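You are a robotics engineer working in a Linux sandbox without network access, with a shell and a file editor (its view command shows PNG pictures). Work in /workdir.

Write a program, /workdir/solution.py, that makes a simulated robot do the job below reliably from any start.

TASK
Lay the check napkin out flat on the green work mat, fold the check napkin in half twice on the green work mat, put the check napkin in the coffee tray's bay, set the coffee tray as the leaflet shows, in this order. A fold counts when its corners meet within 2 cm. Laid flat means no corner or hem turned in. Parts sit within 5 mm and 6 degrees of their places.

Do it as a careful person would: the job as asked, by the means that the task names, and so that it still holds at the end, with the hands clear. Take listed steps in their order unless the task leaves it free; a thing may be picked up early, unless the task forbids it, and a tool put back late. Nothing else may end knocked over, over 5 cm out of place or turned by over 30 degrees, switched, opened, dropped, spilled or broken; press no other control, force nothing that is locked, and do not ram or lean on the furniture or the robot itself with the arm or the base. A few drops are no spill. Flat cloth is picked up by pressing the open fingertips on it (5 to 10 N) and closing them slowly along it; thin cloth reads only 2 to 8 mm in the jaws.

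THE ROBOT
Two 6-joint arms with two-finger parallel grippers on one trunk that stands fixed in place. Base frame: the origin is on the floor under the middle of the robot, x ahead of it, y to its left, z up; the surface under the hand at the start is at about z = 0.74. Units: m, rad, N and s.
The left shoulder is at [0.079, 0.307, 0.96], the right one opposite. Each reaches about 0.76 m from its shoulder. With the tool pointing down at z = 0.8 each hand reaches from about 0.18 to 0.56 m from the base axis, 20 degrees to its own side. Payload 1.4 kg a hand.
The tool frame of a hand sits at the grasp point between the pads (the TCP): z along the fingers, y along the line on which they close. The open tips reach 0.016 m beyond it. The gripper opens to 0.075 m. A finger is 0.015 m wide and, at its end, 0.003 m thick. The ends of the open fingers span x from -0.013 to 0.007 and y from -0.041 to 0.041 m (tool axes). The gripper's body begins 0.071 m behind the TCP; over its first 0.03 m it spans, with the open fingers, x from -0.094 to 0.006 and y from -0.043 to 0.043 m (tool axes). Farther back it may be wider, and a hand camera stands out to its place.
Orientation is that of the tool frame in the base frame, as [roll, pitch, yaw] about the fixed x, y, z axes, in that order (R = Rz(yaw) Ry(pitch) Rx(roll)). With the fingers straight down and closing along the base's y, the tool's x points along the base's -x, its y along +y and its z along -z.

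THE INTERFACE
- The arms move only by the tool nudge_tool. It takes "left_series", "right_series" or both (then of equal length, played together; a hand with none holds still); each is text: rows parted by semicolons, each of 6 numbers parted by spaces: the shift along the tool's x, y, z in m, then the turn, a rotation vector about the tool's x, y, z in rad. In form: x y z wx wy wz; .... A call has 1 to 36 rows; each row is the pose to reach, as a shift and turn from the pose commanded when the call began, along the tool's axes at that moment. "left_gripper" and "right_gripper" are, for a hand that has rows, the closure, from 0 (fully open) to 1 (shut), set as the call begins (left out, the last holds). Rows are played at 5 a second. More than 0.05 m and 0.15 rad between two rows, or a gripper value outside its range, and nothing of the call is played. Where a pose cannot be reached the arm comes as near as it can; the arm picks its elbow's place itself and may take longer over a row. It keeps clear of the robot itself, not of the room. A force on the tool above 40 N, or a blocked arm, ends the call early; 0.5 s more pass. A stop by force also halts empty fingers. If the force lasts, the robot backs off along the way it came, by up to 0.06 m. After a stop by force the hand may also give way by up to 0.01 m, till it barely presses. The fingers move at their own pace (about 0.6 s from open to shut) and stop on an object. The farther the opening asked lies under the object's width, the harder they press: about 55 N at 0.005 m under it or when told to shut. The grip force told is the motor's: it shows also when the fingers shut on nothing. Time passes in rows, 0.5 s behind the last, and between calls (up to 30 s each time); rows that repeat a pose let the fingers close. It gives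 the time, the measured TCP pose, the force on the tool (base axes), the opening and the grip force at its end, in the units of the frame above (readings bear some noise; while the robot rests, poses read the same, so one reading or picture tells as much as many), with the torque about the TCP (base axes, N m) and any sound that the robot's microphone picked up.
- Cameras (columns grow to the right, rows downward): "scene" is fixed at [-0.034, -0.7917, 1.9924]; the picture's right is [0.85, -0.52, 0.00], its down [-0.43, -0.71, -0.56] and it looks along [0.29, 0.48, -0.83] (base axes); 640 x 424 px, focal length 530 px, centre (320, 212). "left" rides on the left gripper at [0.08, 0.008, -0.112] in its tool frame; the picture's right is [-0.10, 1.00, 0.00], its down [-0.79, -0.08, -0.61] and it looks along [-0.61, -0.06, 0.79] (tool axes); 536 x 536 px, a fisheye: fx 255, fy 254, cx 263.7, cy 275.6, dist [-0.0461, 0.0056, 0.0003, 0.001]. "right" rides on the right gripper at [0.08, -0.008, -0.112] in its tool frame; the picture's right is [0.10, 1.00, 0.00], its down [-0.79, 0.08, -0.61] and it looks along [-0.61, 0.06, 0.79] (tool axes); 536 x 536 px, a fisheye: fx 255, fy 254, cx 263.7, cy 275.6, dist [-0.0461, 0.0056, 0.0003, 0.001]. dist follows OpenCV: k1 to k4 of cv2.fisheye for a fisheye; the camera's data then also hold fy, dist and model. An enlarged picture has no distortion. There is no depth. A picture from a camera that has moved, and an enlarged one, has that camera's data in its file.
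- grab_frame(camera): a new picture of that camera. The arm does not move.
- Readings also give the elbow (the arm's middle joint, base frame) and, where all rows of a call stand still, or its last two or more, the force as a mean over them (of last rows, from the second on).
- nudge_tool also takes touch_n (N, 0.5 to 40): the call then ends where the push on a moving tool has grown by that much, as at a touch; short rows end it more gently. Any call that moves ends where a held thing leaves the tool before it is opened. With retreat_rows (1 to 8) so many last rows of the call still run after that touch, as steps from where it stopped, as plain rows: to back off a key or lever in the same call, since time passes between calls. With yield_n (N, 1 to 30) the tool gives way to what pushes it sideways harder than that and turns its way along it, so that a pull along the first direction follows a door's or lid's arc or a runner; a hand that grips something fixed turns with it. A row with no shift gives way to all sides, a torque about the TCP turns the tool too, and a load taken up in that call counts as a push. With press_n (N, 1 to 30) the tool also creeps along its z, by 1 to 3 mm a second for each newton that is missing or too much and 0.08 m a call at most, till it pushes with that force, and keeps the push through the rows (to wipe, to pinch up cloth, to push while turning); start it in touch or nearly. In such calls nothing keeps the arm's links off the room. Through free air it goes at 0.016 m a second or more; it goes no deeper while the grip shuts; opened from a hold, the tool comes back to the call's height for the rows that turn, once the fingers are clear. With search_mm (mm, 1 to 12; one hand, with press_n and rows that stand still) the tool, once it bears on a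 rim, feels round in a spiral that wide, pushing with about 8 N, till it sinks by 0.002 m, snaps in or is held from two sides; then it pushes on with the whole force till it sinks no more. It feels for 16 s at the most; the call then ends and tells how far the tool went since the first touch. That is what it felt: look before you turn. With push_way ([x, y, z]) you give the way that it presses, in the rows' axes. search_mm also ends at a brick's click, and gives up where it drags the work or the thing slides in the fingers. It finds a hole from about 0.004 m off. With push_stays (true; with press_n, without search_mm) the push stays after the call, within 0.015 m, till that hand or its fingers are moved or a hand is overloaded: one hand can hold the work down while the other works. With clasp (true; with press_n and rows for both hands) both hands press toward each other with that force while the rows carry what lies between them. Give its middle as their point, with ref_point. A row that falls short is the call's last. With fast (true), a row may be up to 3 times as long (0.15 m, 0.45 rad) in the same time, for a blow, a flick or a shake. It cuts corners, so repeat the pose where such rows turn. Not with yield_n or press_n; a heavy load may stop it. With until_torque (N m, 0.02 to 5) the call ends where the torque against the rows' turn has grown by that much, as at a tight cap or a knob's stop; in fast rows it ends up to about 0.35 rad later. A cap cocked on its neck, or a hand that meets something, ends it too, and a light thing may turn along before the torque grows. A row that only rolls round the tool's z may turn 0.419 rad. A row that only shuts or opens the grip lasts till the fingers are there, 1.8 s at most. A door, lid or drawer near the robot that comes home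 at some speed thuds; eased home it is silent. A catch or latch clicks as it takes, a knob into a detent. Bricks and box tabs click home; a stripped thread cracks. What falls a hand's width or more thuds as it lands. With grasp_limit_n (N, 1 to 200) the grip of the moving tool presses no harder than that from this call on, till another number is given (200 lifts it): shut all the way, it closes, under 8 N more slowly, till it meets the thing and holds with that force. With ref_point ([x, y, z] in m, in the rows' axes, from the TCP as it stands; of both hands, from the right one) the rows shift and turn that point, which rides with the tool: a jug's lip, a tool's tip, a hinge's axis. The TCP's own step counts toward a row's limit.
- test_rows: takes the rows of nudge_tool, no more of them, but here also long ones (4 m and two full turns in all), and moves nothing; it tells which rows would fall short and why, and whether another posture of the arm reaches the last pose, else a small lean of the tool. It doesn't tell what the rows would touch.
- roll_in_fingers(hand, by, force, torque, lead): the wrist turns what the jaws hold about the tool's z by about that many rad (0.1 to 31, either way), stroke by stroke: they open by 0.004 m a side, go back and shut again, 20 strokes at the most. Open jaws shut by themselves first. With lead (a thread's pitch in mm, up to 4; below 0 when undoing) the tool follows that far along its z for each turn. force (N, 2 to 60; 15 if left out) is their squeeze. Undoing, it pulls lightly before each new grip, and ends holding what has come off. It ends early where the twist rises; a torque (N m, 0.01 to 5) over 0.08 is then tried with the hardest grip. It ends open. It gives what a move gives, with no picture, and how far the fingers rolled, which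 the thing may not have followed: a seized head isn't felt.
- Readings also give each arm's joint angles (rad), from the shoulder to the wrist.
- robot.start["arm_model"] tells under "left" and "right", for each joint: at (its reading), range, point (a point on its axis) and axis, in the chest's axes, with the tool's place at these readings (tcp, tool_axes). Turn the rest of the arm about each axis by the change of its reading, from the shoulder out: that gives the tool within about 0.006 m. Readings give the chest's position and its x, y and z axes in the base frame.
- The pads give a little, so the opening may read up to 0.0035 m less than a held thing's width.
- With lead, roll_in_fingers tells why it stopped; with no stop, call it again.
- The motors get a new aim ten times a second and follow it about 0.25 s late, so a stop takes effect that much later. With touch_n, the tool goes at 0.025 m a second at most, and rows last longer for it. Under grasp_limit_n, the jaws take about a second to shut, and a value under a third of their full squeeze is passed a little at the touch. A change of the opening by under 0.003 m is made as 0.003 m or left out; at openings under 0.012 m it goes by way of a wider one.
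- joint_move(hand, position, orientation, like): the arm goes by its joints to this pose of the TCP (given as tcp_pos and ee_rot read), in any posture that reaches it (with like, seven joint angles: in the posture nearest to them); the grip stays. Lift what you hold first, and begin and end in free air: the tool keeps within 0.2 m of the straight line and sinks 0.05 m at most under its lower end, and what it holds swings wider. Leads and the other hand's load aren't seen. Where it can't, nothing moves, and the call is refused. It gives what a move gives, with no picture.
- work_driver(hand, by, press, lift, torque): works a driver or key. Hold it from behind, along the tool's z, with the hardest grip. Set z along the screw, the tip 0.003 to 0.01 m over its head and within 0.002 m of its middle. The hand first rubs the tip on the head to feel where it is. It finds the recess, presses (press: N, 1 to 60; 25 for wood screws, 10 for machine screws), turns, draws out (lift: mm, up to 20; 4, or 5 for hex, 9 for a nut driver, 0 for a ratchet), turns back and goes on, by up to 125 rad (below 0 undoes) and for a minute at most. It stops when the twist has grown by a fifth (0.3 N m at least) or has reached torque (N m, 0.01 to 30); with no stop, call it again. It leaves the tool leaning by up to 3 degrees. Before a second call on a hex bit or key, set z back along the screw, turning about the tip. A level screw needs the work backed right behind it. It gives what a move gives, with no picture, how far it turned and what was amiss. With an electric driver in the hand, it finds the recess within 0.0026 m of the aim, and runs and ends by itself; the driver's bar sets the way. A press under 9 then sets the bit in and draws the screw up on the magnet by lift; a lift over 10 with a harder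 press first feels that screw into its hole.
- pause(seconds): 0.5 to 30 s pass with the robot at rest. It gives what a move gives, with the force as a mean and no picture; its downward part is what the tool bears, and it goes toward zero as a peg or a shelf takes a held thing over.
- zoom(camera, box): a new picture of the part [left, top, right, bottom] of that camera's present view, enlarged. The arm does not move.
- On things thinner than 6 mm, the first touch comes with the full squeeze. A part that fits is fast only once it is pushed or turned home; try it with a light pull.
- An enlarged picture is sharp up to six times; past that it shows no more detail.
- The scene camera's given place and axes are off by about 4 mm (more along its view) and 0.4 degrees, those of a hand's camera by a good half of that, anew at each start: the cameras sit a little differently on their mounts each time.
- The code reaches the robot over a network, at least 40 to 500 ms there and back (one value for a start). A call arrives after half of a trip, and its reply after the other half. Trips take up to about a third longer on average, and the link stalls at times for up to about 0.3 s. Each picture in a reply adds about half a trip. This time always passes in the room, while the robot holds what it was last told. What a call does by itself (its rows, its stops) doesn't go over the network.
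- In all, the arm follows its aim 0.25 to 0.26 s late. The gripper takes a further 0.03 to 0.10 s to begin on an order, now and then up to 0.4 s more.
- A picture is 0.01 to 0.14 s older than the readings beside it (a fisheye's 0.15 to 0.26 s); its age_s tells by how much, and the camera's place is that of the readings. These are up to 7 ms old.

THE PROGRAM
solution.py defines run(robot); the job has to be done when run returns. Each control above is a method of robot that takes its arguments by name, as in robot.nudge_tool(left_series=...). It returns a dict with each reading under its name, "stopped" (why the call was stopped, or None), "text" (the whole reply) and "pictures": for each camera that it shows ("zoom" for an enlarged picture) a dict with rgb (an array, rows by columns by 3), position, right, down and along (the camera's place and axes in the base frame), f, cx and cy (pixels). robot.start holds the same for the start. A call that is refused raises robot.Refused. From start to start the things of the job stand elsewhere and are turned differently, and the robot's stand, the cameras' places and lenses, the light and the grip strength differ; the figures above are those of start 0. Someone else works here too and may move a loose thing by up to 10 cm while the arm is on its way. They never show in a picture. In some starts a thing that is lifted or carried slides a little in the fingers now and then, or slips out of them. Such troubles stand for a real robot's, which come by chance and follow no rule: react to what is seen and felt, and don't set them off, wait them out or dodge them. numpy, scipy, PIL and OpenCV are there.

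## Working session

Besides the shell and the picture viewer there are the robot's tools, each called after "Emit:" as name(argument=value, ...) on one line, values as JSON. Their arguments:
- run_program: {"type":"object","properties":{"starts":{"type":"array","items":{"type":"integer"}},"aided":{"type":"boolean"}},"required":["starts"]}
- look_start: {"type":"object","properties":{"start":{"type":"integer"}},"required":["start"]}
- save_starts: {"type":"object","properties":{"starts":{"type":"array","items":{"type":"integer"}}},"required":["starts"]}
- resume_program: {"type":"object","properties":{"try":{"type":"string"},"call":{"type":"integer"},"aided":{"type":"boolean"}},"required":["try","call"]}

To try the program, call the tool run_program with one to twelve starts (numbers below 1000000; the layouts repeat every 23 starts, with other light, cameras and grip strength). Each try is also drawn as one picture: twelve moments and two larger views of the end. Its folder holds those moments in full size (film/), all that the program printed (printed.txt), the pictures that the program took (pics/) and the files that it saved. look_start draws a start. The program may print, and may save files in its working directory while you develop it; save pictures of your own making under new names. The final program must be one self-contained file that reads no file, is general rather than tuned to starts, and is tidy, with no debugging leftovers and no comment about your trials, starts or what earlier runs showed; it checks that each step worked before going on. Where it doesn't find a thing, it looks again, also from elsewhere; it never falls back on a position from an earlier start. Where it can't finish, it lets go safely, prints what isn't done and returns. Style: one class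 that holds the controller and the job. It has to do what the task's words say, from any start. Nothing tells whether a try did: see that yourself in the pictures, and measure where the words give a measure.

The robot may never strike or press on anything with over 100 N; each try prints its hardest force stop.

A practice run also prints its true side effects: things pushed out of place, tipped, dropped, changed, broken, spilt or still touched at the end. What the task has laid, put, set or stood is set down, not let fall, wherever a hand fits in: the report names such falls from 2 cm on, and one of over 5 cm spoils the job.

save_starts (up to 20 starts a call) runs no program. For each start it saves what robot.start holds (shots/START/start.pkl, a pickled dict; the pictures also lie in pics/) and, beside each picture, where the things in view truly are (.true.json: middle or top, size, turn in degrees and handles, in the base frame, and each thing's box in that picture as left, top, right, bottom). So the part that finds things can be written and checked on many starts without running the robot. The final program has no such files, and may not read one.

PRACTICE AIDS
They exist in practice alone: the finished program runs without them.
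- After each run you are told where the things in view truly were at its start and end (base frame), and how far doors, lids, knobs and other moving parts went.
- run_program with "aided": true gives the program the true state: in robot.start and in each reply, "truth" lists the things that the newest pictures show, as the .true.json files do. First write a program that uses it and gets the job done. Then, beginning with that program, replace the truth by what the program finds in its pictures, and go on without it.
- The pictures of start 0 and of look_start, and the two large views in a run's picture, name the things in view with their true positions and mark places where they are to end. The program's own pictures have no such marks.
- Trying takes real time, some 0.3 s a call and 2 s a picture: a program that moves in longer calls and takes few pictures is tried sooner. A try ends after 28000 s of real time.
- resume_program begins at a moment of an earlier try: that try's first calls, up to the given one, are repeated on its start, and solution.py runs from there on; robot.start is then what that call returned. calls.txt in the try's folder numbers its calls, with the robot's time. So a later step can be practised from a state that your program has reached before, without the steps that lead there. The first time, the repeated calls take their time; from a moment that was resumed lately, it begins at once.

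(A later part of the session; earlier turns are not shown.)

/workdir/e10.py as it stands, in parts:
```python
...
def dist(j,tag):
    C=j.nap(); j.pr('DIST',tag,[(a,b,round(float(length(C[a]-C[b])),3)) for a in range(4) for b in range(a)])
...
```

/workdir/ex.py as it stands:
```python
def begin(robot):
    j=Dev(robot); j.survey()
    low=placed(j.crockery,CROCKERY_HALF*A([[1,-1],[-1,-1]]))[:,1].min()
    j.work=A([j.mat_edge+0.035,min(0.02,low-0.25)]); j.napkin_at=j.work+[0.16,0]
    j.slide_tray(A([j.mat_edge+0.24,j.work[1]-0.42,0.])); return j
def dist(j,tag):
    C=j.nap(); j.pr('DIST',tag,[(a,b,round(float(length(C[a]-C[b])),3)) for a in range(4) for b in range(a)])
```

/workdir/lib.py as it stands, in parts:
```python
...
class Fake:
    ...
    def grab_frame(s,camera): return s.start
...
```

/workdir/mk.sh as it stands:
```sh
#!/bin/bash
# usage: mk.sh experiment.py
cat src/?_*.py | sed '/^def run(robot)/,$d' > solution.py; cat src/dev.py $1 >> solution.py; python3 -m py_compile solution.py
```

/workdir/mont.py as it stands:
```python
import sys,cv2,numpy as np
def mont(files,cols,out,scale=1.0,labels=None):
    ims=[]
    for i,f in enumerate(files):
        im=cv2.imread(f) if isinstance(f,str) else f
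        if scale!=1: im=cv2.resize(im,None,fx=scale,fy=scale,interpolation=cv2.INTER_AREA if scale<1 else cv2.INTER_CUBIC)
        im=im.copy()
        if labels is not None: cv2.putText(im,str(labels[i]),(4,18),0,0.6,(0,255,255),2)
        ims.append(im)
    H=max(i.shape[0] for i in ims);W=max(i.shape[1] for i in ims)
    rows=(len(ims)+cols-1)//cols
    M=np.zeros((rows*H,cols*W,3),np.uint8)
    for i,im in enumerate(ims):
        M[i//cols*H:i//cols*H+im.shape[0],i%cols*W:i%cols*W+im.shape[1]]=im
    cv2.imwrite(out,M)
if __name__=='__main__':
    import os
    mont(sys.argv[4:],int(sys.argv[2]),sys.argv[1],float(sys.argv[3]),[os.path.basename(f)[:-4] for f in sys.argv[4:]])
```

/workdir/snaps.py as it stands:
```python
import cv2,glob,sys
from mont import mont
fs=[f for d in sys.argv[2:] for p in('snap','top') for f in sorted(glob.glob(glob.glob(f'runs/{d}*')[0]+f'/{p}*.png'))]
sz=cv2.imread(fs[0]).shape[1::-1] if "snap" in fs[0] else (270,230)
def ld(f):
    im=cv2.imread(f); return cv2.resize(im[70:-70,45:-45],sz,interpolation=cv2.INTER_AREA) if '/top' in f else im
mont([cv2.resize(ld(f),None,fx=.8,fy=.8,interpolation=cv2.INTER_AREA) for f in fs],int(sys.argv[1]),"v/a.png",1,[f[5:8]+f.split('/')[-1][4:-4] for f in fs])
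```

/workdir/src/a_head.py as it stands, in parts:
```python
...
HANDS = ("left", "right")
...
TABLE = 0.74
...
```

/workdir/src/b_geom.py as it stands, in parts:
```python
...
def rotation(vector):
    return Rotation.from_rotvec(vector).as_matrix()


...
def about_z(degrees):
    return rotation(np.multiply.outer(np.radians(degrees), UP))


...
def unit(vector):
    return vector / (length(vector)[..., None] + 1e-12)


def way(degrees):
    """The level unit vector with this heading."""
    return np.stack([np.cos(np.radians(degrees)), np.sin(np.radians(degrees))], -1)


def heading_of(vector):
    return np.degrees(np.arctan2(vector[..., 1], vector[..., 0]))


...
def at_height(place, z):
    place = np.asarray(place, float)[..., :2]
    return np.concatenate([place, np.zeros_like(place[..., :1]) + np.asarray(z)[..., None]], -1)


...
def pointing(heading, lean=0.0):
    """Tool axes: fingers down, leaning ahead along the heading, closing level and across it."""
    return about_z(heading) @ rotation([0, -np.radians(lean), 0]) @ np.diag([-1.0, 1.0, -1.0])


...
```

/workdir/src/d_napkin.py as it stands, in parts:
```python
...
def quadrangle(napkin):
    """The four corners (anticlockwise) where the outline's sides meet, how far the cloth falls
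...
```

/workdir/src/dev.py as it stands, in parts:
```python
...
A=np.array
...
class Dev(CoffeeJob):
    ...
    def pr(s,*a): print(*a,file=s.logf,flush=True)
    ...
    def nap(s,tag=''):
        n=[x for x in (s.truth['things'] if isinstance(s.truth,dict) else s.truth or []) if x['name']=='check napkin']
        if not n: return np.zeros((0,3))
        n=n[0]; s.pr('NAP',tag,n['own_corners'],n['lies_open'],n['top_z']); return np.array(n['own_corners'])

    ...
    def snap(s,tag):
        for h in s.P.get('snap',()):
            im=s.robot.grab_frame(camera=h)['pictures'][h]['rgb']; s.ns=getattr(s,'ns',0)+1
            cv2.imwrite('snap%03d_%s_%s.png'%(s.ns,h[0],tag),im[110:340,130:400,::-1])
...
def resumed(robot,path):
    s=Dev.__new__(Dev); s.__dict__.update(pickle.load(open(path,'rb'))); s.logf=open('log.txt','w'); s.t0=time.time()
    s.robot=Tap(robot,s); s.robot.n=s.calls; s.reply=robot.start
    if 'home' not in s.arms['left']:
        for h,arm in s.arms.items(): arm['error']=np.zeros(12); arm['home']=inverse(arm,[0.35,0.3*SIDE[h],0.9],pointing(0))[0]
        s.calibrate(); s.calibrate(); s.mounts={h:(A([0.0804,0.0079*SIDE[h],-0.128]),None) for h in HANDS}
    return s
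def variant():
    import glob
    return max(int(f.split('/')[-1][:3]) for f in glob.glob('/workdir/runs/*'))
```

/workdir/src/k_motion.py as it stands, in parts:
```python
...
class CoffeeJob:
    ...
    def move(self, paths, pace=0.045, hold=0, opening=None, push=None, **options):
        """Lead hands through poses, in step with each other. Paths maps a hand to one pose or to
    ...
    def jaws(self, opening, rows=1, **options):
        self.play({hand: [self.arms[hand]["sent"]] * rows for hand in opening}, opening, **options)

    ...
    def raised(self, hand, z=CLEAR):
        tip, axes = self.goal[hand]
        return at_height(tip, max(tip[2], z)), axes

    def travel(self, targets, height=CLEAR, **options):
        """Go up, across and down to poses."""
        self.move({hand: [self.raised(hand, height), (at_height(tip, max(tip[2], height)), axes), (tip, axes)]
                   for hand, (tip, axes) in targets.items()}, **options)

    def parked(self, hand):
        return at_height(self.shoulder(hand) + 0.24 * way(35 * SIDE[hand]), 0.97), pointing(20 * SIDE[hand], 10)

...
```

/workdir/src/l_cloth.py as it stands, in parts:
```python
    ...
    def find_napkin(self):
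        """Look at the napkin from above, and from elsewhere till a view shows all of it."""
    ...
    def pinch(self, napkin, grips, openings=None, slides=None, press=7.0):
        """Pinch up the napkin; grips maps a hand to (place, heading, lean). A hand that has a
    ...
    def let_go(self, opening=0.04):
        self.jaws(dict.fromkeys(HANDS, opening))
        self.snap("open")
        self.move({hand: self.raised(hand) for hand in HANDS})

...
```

View /workdir/v/a.png

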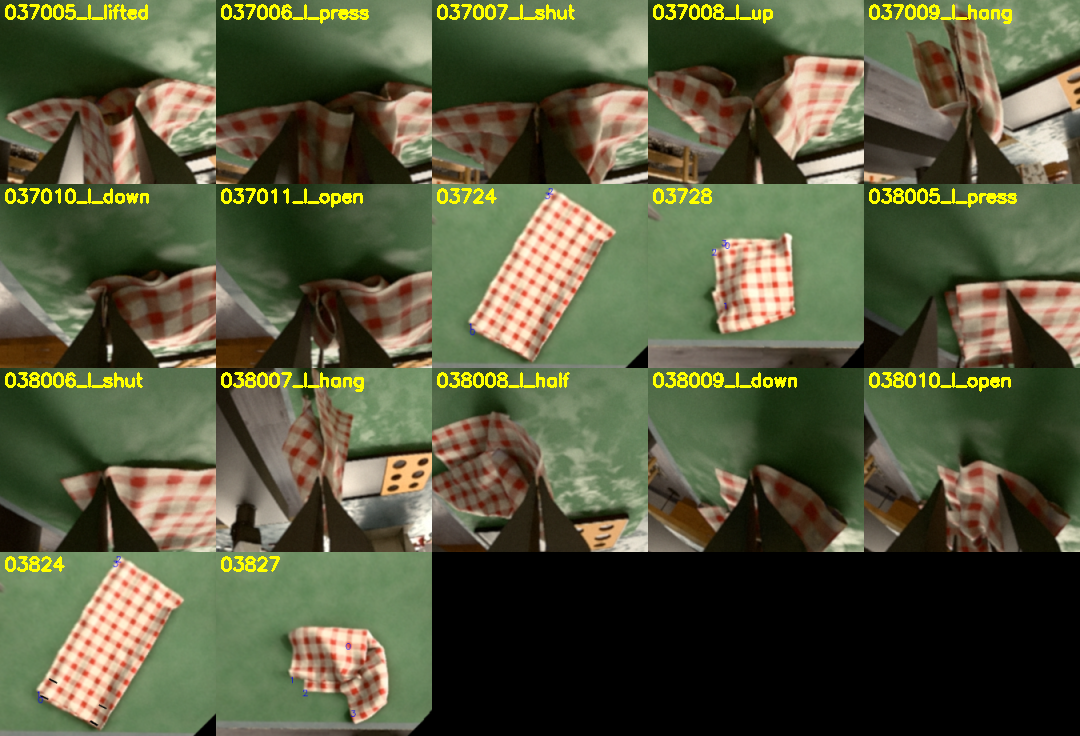

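```bash
cd /workdir
cat > e.py <<'E'
def run(robot):
    j=resumed(robot,'/workdir/runs/025_start19/state_v23.pkl'); j.P={'snap':('left',)}
    try:
        n=j.find_napkin()
        corners=quadrangle(n)[0]; mid=(corners+np.roll(corners,1,0))/2
        i=(unit(mid-mid.mean(0))@way(60)).argmax(); F,S=mid[i],mid[i-2]; line=heading_of(F-S); u=way(line)
        j.P={}; j.pinch(n,{'right':(S+0.018*u,line,0)}); j.P={'snap':('left',)}
        S=j.goal['right'][0][:2]
        j.travel({'left':(at_height(F+0.03*u,TABLE+0.05),pointing(line+180,35))},opening={'left':.075})
        for z,a in ((.012,0),(.014,20),(.016,35),(.018,50),(.035,50),(.055,50),(.035,20),(.012,0)):
            j.move({'right':(at_height(S,TABLE+z),pointing(line,a))},pace=.015,hold=1); j.snap('z%d_a%d'%(z*1000,a)); j.nap('z%d_a%d'%(z*1000,a))
        j.let_go(); j.find_napkin()
    except Trouble as t: j.pr('END',t)
E
cat ex.py e.py > e10.py; ./mk.sh e10.py
```

```text
(no output)
```

Emit:
resume_program(try="025_start19", call=127, aided=true)

```text
start 19: the program ran to its end; ended at 238 s after 19 calls; force stops 0; side effects: ct napkin is still touched; picture: runs/039_start19/film.png
truly, at the start (base frame, m): check napkin middle [0.481, 0.035, 0.763], its own corners [[0.52, 0.163, 0.743], [0.489, 0.046, 0.74], [0.372, -0.06, 0.741], [0.527, 0.026, 0.751]], 20% lying open; coffee tray's bay top [0.449, -0.318, 0.746], turned -87.0 degrees; coffee tray middle [0.544, -0.313, 0.75], turned -87.0 degrees; blue coffee beaker middle [0.341, 0.409, 0.771], turned -86.0 degrees; blue coffee beaker middle [0.431, 0.329, 0.771], turned -86.0 degrees; cream pourer middle [0.516, 0.335, 0.778], turned -86.0 degrees; small tumbler middle [0.511, 0.42, 0.782], turned -86.0 degrees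; small tumbler middle [0.601, 0.34, 0.782], turned -86.0 degrees; yellow sugar pot middle [0.426, 0.414, 0.77], turned -86.0 degrees; sugar pot lid middle [0.347, 0.324, 0.759], turned -86.0 degrees; crockery tray middle [0.471, 0.375, 0.746], turned -86.0 degrees
truly, at the end (base frame, m): check napkin middle [0.449, 0.009, 0.743], its own corners [[0.338, 0.152, 0.744], [0.351, 0.152, 0.744], [0.628, -0.014, 0.742], [0.624, -0.006, 0.741]], 48% lying open; green work mat top [0.52, 0.05, 0.74], turned 0.0 degrees; coffee tray's bay top [0.403, -0.396, 0.746], turned -89.0 degrees; coffee tray middle [0.498, -0.394, 0.75], turned -89.0 degrees; blue coffee beaker middle [0.341, 0.409, 0.771], turned -86.0 degrees; blue coffee beaker middle [0.431, 0.329, 0.771], turned -86.0 degrees; cream pourer middle [0.516, 0.335, 0.778], turned -86.0 degrees; small tumbler middle [0.511, 0.42, 0.782], turned -86.0 degrees; small tumbler middle [0.601, 0.34, 0.782], turned -86.0 degrees; yellow sugar pot middle [0.426, 0.414, 0.77], turned -86.0 degrees; sugar pot lid middle [0.347, 0.324, 0.759], turned -86.0 degrees; crockery tray middle [0.471, 0.375, 0.746], turned -86.0 degrees; coffee tray leaflet middle [0.817, 0.218, 0.873], turned -87.0 degrees
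```

```bash
cd /workdir && grep -hE "VARIANT|DIST|NAP |SHIFT|EDGE|END|SLIP|SPAN|TROUBLE|jaws<(fold|pinch)" runs/039_start19/log.txt | cut -c1-150; sed -i 's/fx=.8,fy=.8/fx=K,fy=K/; s/^def ld/import os; K=float(os.environ.get("K",.8))\ndef ld/' snaps.py; K=1.1 python3 snaps.py 4 039
```

```text
NAP look [[0.339, 0.161, 0.743], [0.352, 0.165, 0.744], [0.641, -0.006, 0.741], [0.632, 0.001, 0.741]] 0.5 0.756
SHIFT right [-0.002  0.002] 0.9790096
  jaws<pinch c143 t 229.3 29 r [ 0.426 -0.04   0.743] err [-2. -1.  0.] F [1.6, 1.1, 11.0] w 0.0026 33.5
  jaws<pinch c144 t 230.8 34 r [ 0.427 -0.04   0.743] err [-2. -1.  0.] F [0.9, 1.3, 9.7] w 0.0018 59.0
TROUBLE an arm fell short [('left hand out of reach, approached as far as the arm can', 'row 23 (row 23: the arm would meet the other arm; short by 0.
END an arm fell short
```

View /workdir/v/a.png

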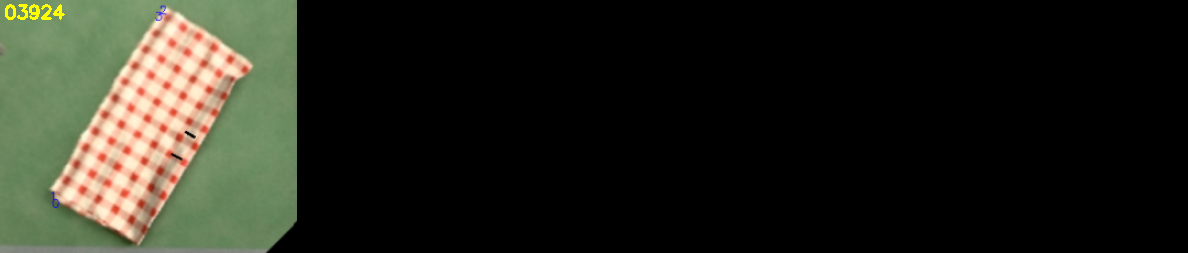

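```bash
cd /workdir && python3 - <<'E'
s=open('e.py').read()
s=s.replace("""        j.travel({'left':(at_height(F+0.03*u,TABLE+0.05),pointing(line+180,35))},opening={'left':.075})
""","""        j.move({'right':(at_height(S,TABLE+.014),pointing(line,20))},pace=.015)
        j.travel({'left':(at_height(F+0.045*u,TABLE+0.05),pointing(line+180,35))},opening={'left':.075})
""").replace("((.012,0),(.014,20)","((.014,20)").replace("(.012,0)):","(.012,15)):")
open('e.py','w').write(s)
E
cat ex.py e.py > e10.py; ./mk.sh e10.py
```

```text
(no output)
```

Emit:
resume_program(try="025_start19", call=127, aided=true)

```text
start 19: the program ran to its end; ended at 269 s after 46 calls; force stops 0; side effects: none; picture: runs/040_start19/film.png
truly, at the start (base frame, m): check napkin middle [0.481, 0.035, 0.763], its own corners [[0.52, 0.163, 0.743], [0.489, 0.046, 0.74], [0.372, -0.06, 0.741], [0.527, 0.026, 0.751]], 20% lying open; coffee tray's bay top [0.449, -0.318, 0.746], turned -87.0 degrees; coffee tray middle [0.544, -0.313, 0.75], turned -87.0 degrees; blue coffee beaker middle [0.341, 0.409, 0.771], turned -86.0 degrees; blue coffee beaker middle [0.431, 0.329, 0.771], turned -86.0 degrees; cream pourer middle [0.516, 0.335, 0.778], turned -86.0 degrees; small tumbler middle [0.511, 0.42, 0.782], turned -86.0 degrees; small tumbler middle [0.601, 0.34, 0.782], turned -86.0 degrees; yellow sugar pot middle [0.426, 0.414, 0.77], turned -86.0 degrees; sugar pot lid middle [0.347, 0.324, 0.759], turned -86.0 degrees; crockery tray middle [0.471, 0.375, 0.746], turned -86.0 degrees
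truly, at the end (base frame, m): check napkin middle [0.449, -0.002, 0.744], its own corners [[0.335, 0.138, 0.746], [0.368, 0.128, 0.742], [0.604, -0.005, 0.743], [0.62, -0.01, 0.742]], 46% lying open; green work mat top [0.52, 0.05, 0.74], turned 0.0 degrees; coffee tray middle [0.498, -0.394, 0.75], turned -89.0 degrees; blue coffee beaker middle [0.341, 0.409, 0.771], turned -86.0 degrees; blue coffee beaker middle [0.431, 0.329, 0.771], turned -86.0 degrees; cream pourer middle [0.516, 0.335, 0.778], turned -86.0 degrees; small tumbler middle [0.511, 0.42, 0.782], turned -86.0 degrees; small tumbler middle [0.601, 0.34, 0.782], turned -86.0 degrees; yellow sugar pot middle [0.426, 0.414, 0.77], turned -86.0 degrees; sugar pot lid middle [0.347, 0.324, 0.759], turned -86.0 degrees; crockery tray middle [0.471, 0.375, 0.746], turned -86.0 degrees
```

```bash
cd /workdir && grep -hE "VARIANT|DIST|NAP |SHIFT|EDGE|END|SLIP|SPAN|TROUBLE|jaws<(fold|pinch)" runs/040_start19/log.txt | cut -c1-150; K=1.1 python3 snaps.py 5 040
```

```text
NAP look [[0.339, 0.161, 0.743], [0.352, 0.165, 0.744], [0.641, -0.006, 0.741], [0.632, 0.001, 0.741]] 0.5 0.756
SHIFT right [-0.002  0.002] 0.98123324
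  jaws<pinch c143 t 229.3 25 r [ 0.426 -0.04   0.743] err [-2. -1.  0.] F [-0.9, -0.1, 10.1] w 0.0024 33.2
  jaws<pinch c144 t 230.8 29 r [ 0.427 -0.04   0.743] err [-2. -1.  0.] F [-1.1, 0.4, 10.2] w 0.0018 58.9
NAP z14_a20 [[0.337, 0.152, 0.744], [0.351, 0.152, 0.745], [0.629, -0.015, 0.742], [0.624, -0.007, 0.741]] 0.48 0.769
NAP z16_a35 [[0.337, 0.151, 0.745], [0.355, 0.149, 0.744], [0.625, -0.013, 0.742], [0.624, -0.007, 0.741]] 0.48 0.775
NAP z18_a50 [[0.337, 0.151, 0.746], [0.36, 0.145, 0.743], [0.62, -0.01, 0.743], [0.624, -0.007, 0.741]] 0.47 0.782
NAP z35_a50 [[0.337, 0.15, 0.746], [0.364, 0.141, 0.743], [0.611, -0.008, 0.744], [0.624, -0.008, 0.741]] 0.47 0.795
NAP z55_a50 [[0.337, 0.143, 0.746], [0.369, 0.131, 0.743], [0.601, -0.009, 0.744], [0.618, -0.012, 0.742]] 0.45 0.813
NAP z35_a20 [[0.335, 0.138, 0.746], [0.368, 0.127, 0.742], [0.601, -0.009, 0.744], [0.618, -0.012, 0.742]] 0.45 0.79
NAP z12_a15 [[0.335, 0.138, 0.746], [0.368, 0.128, 0.742], [0.602, -0.007, 0.744], [0.619, -0.012, 0.742]] 0.45 0.77
NAP look [[0.335, 0.138, 0.746], [0.368, 0.128, 0.742], [0.604, -0.005, 0.743], [0.62, -0.01, 0.742]] 0.46 0.773
```

View /workdir/v/a.png

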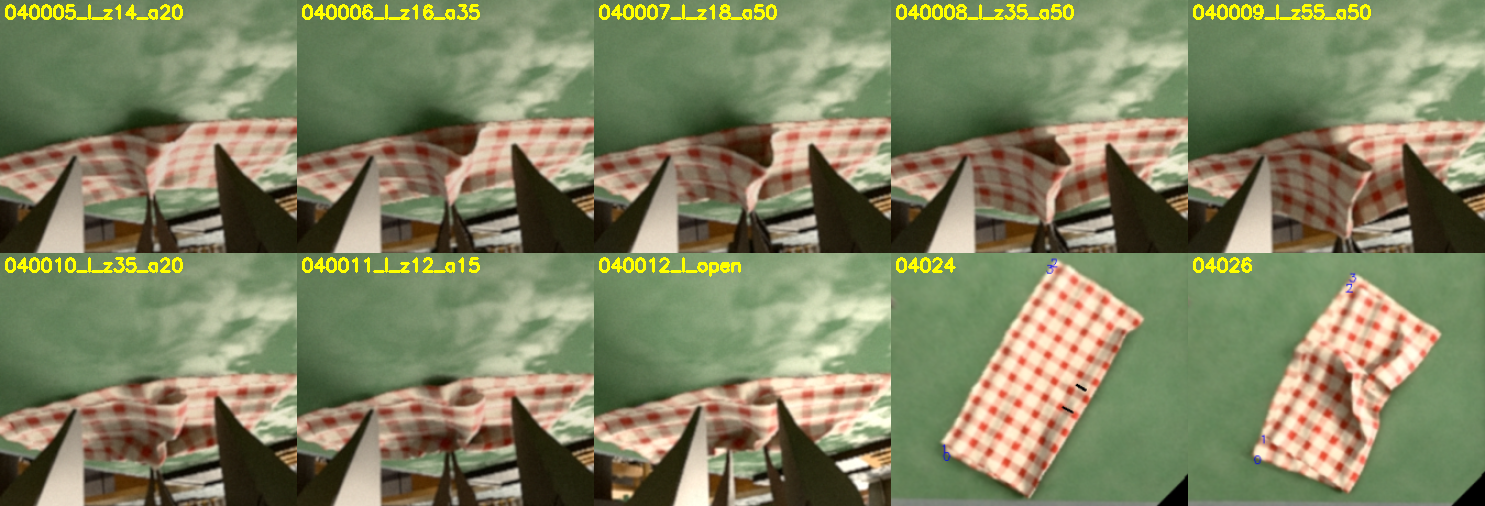

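```bash
cd /workdir
cat > e.py <<'E'
def refresh(j):
    j.robot.grab_frame(camera='scene')
def foldB(j,n,hands,op=.054):
    corners=quadrangle(n)[0]; near=corners[np.argsort(corners@way(-30))[:2]]; a,b=near[np.argsort(-near[:,1])]
    line=heading_of(a-b); u=way(line); v=way(line-90)
    if len(hands)==2: g={'left':(a-.034*u+(op/2-.004)*v,line+180,24),'right':(b+.014*u+(op/2-.004)*v,line,24)}
    else: g={'left':(a-.06*u+(op/2-.004)*v,line+180,0)}; j.travel({'right':j.parked('right')})
    j.pinch(n,g,dict.fromkeys(g,op),dict.fromkeys(g,op/2*v))
    g={h:(j.goal[h][0][:2],)+g[h][1:] for h in g}; m=np.mean([x[0] for x in g.values()],0)
    x0=j.work[0]+.06; y=j.work[1]
    def P(x,z,tilt=0,dy=0,along=90):
        T=about_z(along-line)
        return {h:(at_height([x0+x,y+dy],TABLE+z)+T@at_height(p-m,0.),rotation([0,np.radians(tilt),0])@T@pointing(hd,l)) for h,(p,hd,l) in g.items()}
    j.move(P(*(m+.1*v-[x0,y])[:1],.22,0,(m+.1*v)[1]-y,line),pace=.03); j.move(P(0.05,.34),pace=.03); j.move(P(-0.03,.33),hold=3); j.snap('hang'); C=j.nap('hang')
    seq=[P(0,.28),P(.10,.19),P(.16,.125)]
    j.move({h:[s[h] for s in seq] for h in g},pace=.025); j.snap('half'); C=j.nap('half')
    e=C[2:,0].mean()-x0; dy=(C[2:,1].mean()-C[:2,1].mean()); j.pr('AIM',e,dy)
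    seq=[P(e+.12,.10,0,dy/2),P(e+.06,.055,30,dy),P(e+.028,.025,30,dy),P(e+.02,.012,30,dy)]
    j.move({h:[s[h] for s in seq] for h in g},pace=.02); j.snap('down'); j.nap('held')
    j.jaws(dict.fromkeys(g,.04)); j.snap('open'); j.move({h:j.raised(h) for h in g}); j.napkin_at=A([x0+.08,y])
def run(robot):
    j=resumed(robot,'/workdir/runs/025_start19/state_v23.pkl'); k=variant(); j.P={'snap':('left',),'op':.02}; j.pr('VARIANT',k%2)
    try:
        n=j.find_napkin(); foldB(j,n,[HANDS,('left',)][k%2]); n=j.find_napkin(); dist(j,'fold2')
    except Trouble as t: j.pr('END',t)
E
cat ex.py e.py > e10.py; ./mk.sh e10.py
```

```text
(no output)
```

Emit:
resume_program(try="025_start19", call=127, aided=true)

```text
start 19: the program ran to its end; ended at 270 s after 42 calls; force stops 0; side effects: none; picture: runs/041_start19/film.png
truly, at the start (base frame, m): check napkin middle [0.481, 0.035, 0.763], its own corners [[0.52, 0.163, 0.743], [0.489, 0.046, 0.74], [0.372, -0.06, 0.741], [0.527, 0.026, 0.751]], 20% lying open; coffee tray's bay top [0.449, -0.318, 0.746], turned -87.0 degrees; coffee tray middle [0.544, -0.313, 0.75], turned -87.0 degrees; blue coffee beaker middle [0.341, 0.409, 0.771], turned -86.0 degrees; blue coffee beaker middle [0.431, 0.329, 0.771], turned -86.0 degrees; cream pourer middle [0.516, 0.335, 0.778], turned -86.0 degrees; small tumbler middle [0.511, 0.42, 0.782], turned -86.0 degrees; small tumbler middle [0.601, 0.34, 0.782], turned -86.0 degrees; yellow sugar pot middle [0.426, 0.414, 0.77], turned -86.0 degrees; sugar pot lid middle [0.347, 0.324, 0.759], turned -86.0 degrees; crockery tray middle [0.471, 0.375, 0.746], turned -86.0 degrees
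truly, at the end (base frame, m): check napkin middle [0.416, 0.017, 0.749], its own corners [[0.336, 0.09, 0.741], [0.348, 0.106, 0.741], [0.352, 0.086, 0.741], [0.35, 0.078, 0.741]], 26% lying open; green work mat top [0.52, 0.05, 0.74], turned 0.0 degrees; coffee tray middle [0.498, -0.394, 0.75], turned -89.0 degrees; blue coffee beaker middle [0.341, 0.409, 0.771], turned -86.0 degrees; blue coffee beaker middle [0.431, 0.329, 0.771], turned -86.0 degrees; cream pourer middle [0.516, 0.335, 0.778], turned -86.0 degrees; small tumbler middle [0.511, 0.42, 0.782], turned -86.0 degrees; small tumbler middle [0.601, 0.34, 0.782], turned -86.0 degrees; yellow sugar pot middle [0.426, 0.414, 0.77], turned -86.0 degrees; sugar pot lid middle [0.347, 0.324, 0.759], turned -86.0 degrees; crockery tray middle [0.471, 0.375, 0.746], turned -86.0 degrees
```

Emit:
resume_program(try="025_start19", call=127, aided=true)

```text
start 19: the program ran to its end; ended at 278 s after 53 calls; force stops 0; side effects: none; picture: runs/042_start19/film.png
truly, at the start (base frame, m): check napkin middle [0.481, 0.035, 0.763], its own corners [[0.52, 0.163, 0.743], [0.489, 0.046, 0.74], [0.372, -0.06, 0.741], [0.527, 0.026, 0.751]], 20% lying open; coffee tray's bay top [0.449, -0.318, 0.746], turned -87.0 degrees; coffee tray middle [0.544, -0.313, 0.75], turned -87.0 degrees; blue coffee beaker middle [0.341, 0.409, 0.771], turned -86.0 degrees; blue coffee beaker middle [0.431, 0.329, 0.771], turned -86.0 degrees; cream pourer middle [0.516, 0.335, 0.778], turned -86.0 degrees; small tumbler middle [0.511, 0.42, 0.782], turned -86.0 degrees; small tumbler middle [0.601, 0.34, 0.782], turned -86.0 degrees; yellow sugar pot middle [0.426, 0.414, 0.77], turned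 -86.0 degrees; sugar pot lid middle [0.347, 0.324, 0.759], turned -86.0 degrees; crockery tray middle [0.471, 0.375, 0.746], turned -86.0 degrees
truly, at the end (base frame, m): check napkin middle [0.395, 0.033, 0.748], its own corners [[0.408, -0.023, 0.743], [0.32, 0.151, 0.741], [0.289, 0.091, 0.741], [0.315, 0.01, 0.741]], 32% lying open; green work mat top [0.52, 0.05, 0.74], turned 0.0 degrees; coffee tray middle [0.498, -0.394, 0.75], turned -89.0 degrees; blue coffee beaker middle [0.341, 0.409, 0.771], turned -86.0 degrees; blue coffee beaker middle [0.431, 0.329, 0.771], turned -86.0 degrees; cream pourer middle [0.516, 0.335, 0.778], turned -86.0 degrees; small tumbler middle [0.511, 0.42, 0.782], turned -86.0 degrees; small tumbler middle [0.601, 0.34, 0.782], turned -86.0 degrees; yellow sugar pot middle [0.426, 0.414, 0.77], turned -86.0 degrees; sugar pot lid middle [0.347, 0.324, 0.759], turned -86.0 degrees; crockery tray middle [0.471, 0.375, 0.746], turned -86.0 degrees
```

```bash
cd /workdir && for r in 041 042; do grep -hE "VARIANT|DIST|NAP (h|p|l)|AIM|SHIFT|EDGE|END|SLIP|SPAN|TROUBLE" runs/${r}_start19/log.txt | cut -c1-150; grep "jaws<pinch" runs/${r}_start19/log.txt | tail -2; done; K=0.9 python3 snaps.py 4 041 042
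```

```text
VARIANT 1
NAP look [[0.339, 0.161, 0.743], [0.352, 0.165, 0.744], [0.641, -0.006, 0.741], [0.632, 0.001, 0.741]] 0.5 0.756
SHIFT left [-0.008 -0.004] 0.97535515
NAP hang [[0.304, 0.042, 1.043], [0.288, 0.057, 1.065], [0.307, 0.047, 0.771], [0.308, 0.045, 0.776]] 0.08 1.097
NAP half [[0.493, 0.043, 0.844], [0.479, 0.055, 0.869], [0.35, 0.085, 0.741], [0.348, 0.073, 0.741]] 0.27 0.889
AIM -0.008500000000000008 0.03
NAP held [[0.348, 0.082, 0.745], [0.352, 0.096, 0.767], [0.348, 0.085, 0.741], [0.344, 0.074, 0.741]] 0.24 0.784
NAP look [[0.336, 0.09, 0.741], [0.348, 0.106, 0.741], [0.352, 0.086, 0.741], [0.35, 0.078, 0.741]] 0.26 0.78
DIST fold2 [(1, 0, 0.02), (2, 0, 0.016), (2, 1, 0.02), (3, 0, 0.018), (3, 1, 0.028), (3, 2, 0.008)]
  jaws<pinch c153 t 244.0 88 l [0.353 0.099 0.741] err [-9.  6. -2.] F [-2.3, 0.8, 7.4] w 0.0026 31.0
  jaws<pinch c154 t 245.1 91 l [0.353 0.099 0.741] err [-9.  6. -2.] F [-2.1, 0.2, 8.4] w 0.0024 59.0
VARIANT 0
NAP look [[0.339, 0.161, 0.743], [0.352, 0.165, 0.744], [0.641, -0.006, 0.741], [0.632, 0.001, 0.741]] 0.5 0.756
SHIFT left [-0.01  -0.006] 0.9784686
SHIFT right [0.    0.008] 0.9838101
NAP hang [[0.322, -0.061, 0.981], [0.313, 0.084, 1.063], [0.299, 0.093, 0.773], [0.332, 0.031, 0.747]] 0.09 1.087
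NAP half [[0.48, -0.071, 0.784], [0.506, 0.089, 0.859], [0.333, 0.108, 0.741], [0.329, 0.027, 0.741]] 0.34 0.883
AIM -0.026499999999999968 0.0585
NAP held [[0.405, -0.022, 0.743], [0.34, 0.143, 0.747], [0.288, 0.093, 0.741], [0.315, 0.011, 0.741]] 0.31 0.777
NAP look [[0.408, -0.023, 0.743], [0.32, 0.151, 0.741], [0.289, 0.091, 0.741], [0.315, 0.01, 0.741]] 0.32 0.776
DIST fold2 [(1, 0, 0.195), (2, 0, 0.165), (2, 1, 0.068), (3, 0, 0.099), (3, 1, 0.141), (3, 2, 0.085)]
  jaws<pinch c159 t 247.9 98 l [0.365 0.125 0.743] err [-7. 11.  0.] F [0.5, 3.9, 10.6] w 0.0016 58.9
  jaws<pinch c159 t 247.9 98 r [0.318 0.02  0.745] err [-11.  -7.   2.] F [-2.9, -2.2, 13.0] w 0.0024 58.9
```

View /workdir/v/a.png

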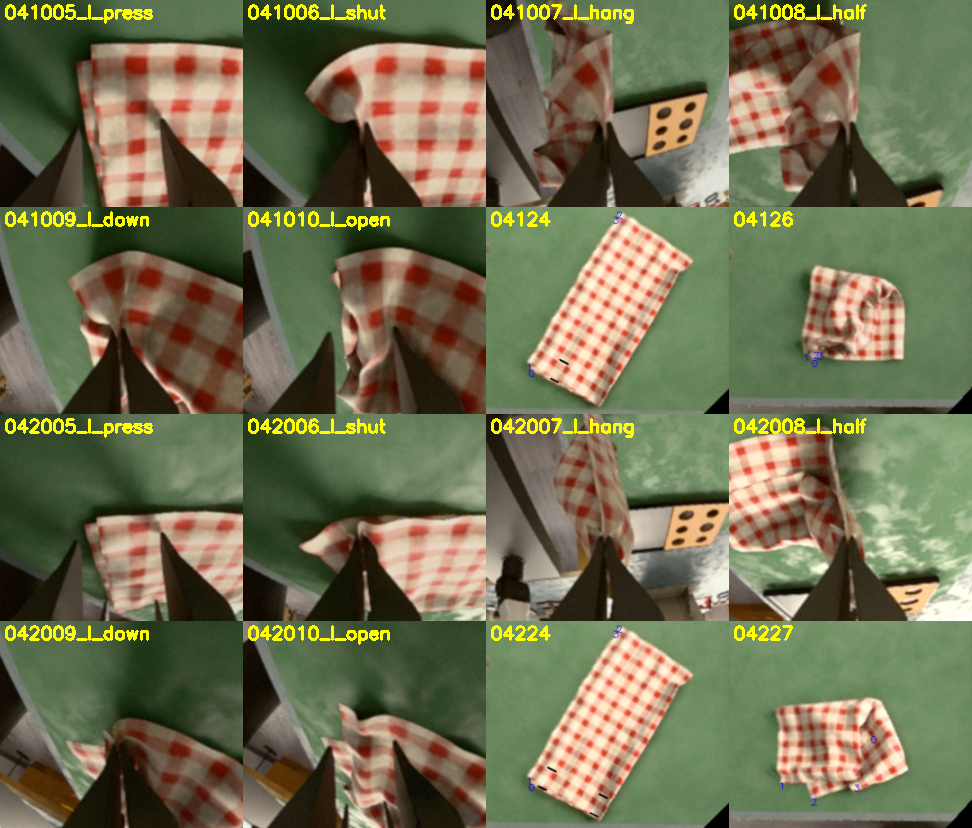

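```bash
cd /workdir && ls && wc -l src/* && cat mk.sh ex.py e.py
```

```text
__pycache__
cal.pkl
core0.py
core1.py
cz.py
e.py
e10.py
e2.py
e3.py
e4.py
e5.py
e6.py
e7.py
e8.py
e9.py
ex.py
kin.py
lib.py
log.txt
mk.sh
mont.py
pics
runs
seq.py
shots
show.py
snaps.py
solution.py
src
start0
t1.py
t10.py
t11.py
t12.py
t13.py
t14.py
t15.py
t16.py
t17.py
t18.py
t19.py
t2.py
t20.py
t3.py
t4.py
t5.py
t6.py
t7.py
t8.py
t9.py
v
vis.py
   44 src/a_head.py
  185 src/b_geom.py
   89 src/c_tray.py
  158 src/d_napkin.py
   82 src/dev.py
  364 src/k_motion.py
  198 src/l_cloth.py
 1120 total
#!/bin/bash
# usage: mk.sh experiment.py
cat src/?_*.py | sed '/^def run(robot)/,$d' > solution.py; cat src/dev.py $1 >> solution.py; python3 -m py_compile solution.py
def begin(robot):
    j=Dev(robot); j.survey()
    low=placed(j.crockery,CROCKERY_HALF*A([[1,-1],[-1,-1]]))[:,1].min()
    j.work=A([j.mat_edge+0.035,min(0.02,low-0.25)]); j.napkin_at=j.work+[0.16,0]
    j.slide_tray(A([j.mat_edge+0.24,j.work[1]-0.42,0.])); return j
def dist(j,tag):
    C=j.nap(); j.pr('DIST',tag,[(a,b,round(float(length(C[a]-C[b])),3)) for a in range(4) for b in range(a)])
def refresh(j):
    j.robot.grab_frame(camera='scene')
def foldB(j,n,hands,op=.054):
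    corners=quadrangle(n)[0]; near=corners[np.argsort(corners@way(-30))[:2]]; a,b=near[np.argsort(-near[:,1])]
    line=heading_of(a-b); u=way(line); v=way(line-90)
    if len(hands)==2: g={'left':(a-.034*u+(op/2-.004)*v,line+180,24),'right':(b+.014*u+(op/2-.004)*v,line,24)}
    else: g={'left':(a-.06*u+(op/2-.004)*v,line+180,0)}; j.travel({'right':j.parked('right')})
    j.pinch(n,g,dict.fromkeys(g,op),dict.fromkeys(g,op/2*v))
    g={h:(j.goal[h][0][:2],)+g[h][1:] for h in g}; m=np.mean([x[0] for x in g.values()],0)
    x0=j.work[0]+.06; y=j.work[1]
    def P(x,z,tilt=0,dy=0,along=90):
        T=about_z(along-line)
        return {h:(at_height([x0+x,y+dy],TABLE+z)+T@at_height(p-m,0.),rotation([0,np.radians(tilt),0])@T@pointing(hd,l)) for h,(p,hd,l) in g.items()}
    j.move(P(*(m+.1*v-[x0,y])[:1],.22,0,(m+.1*v)[1]-y,line),pace=.03); j.move(P(0.05,.34),pace=.03); j.move(P(-0.03,.33),hold=3); j.snap('hang'); C=j.nap('hang')
    seq=[P(0,.28),P(.10,.19),P(.16,.125)]
    j.move({h:[s[h] for s in seq] for h in g},pace=.025); j.snap('half'); C=j.nap('half')
    e=C[2:,0].mean()-x0; dy=(C[2:,1].mean()-C[:2,1].mean()); j.pr('AIM',e,dy)
    seq=[P(e+.12,.10,0,dy/2),P(e+.06,.055,30,dy),P(e+.028,.025,30,dy),P(e+.02,.012,30,dy)]
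    j.move({h:[s[h] for s in seq] for h in g},pace=.02); j.snap('down'); j.nap('held')
    j.jaws(dict.fromkeys(g,.04)); j.snap('open'); j.move({h:j.raised(h) for h in g}); j.napkin_at=A([x0+.08,y])
def run(robot):
    j=resumed(robot,'/workdir/runs/025_start19/state_v23.pkl'); k=variant(); j.P={'snap':('left',),'op':.02}; j.pr('VARIANT',k%2)
    try:
        n=j.find_napkin(); foldB(j,n,[HANDS,('left',)][k%2]); n=j.find_napkin(); dist(j,'fold2')
    except Trouble as t: j.pr('END',t)
```

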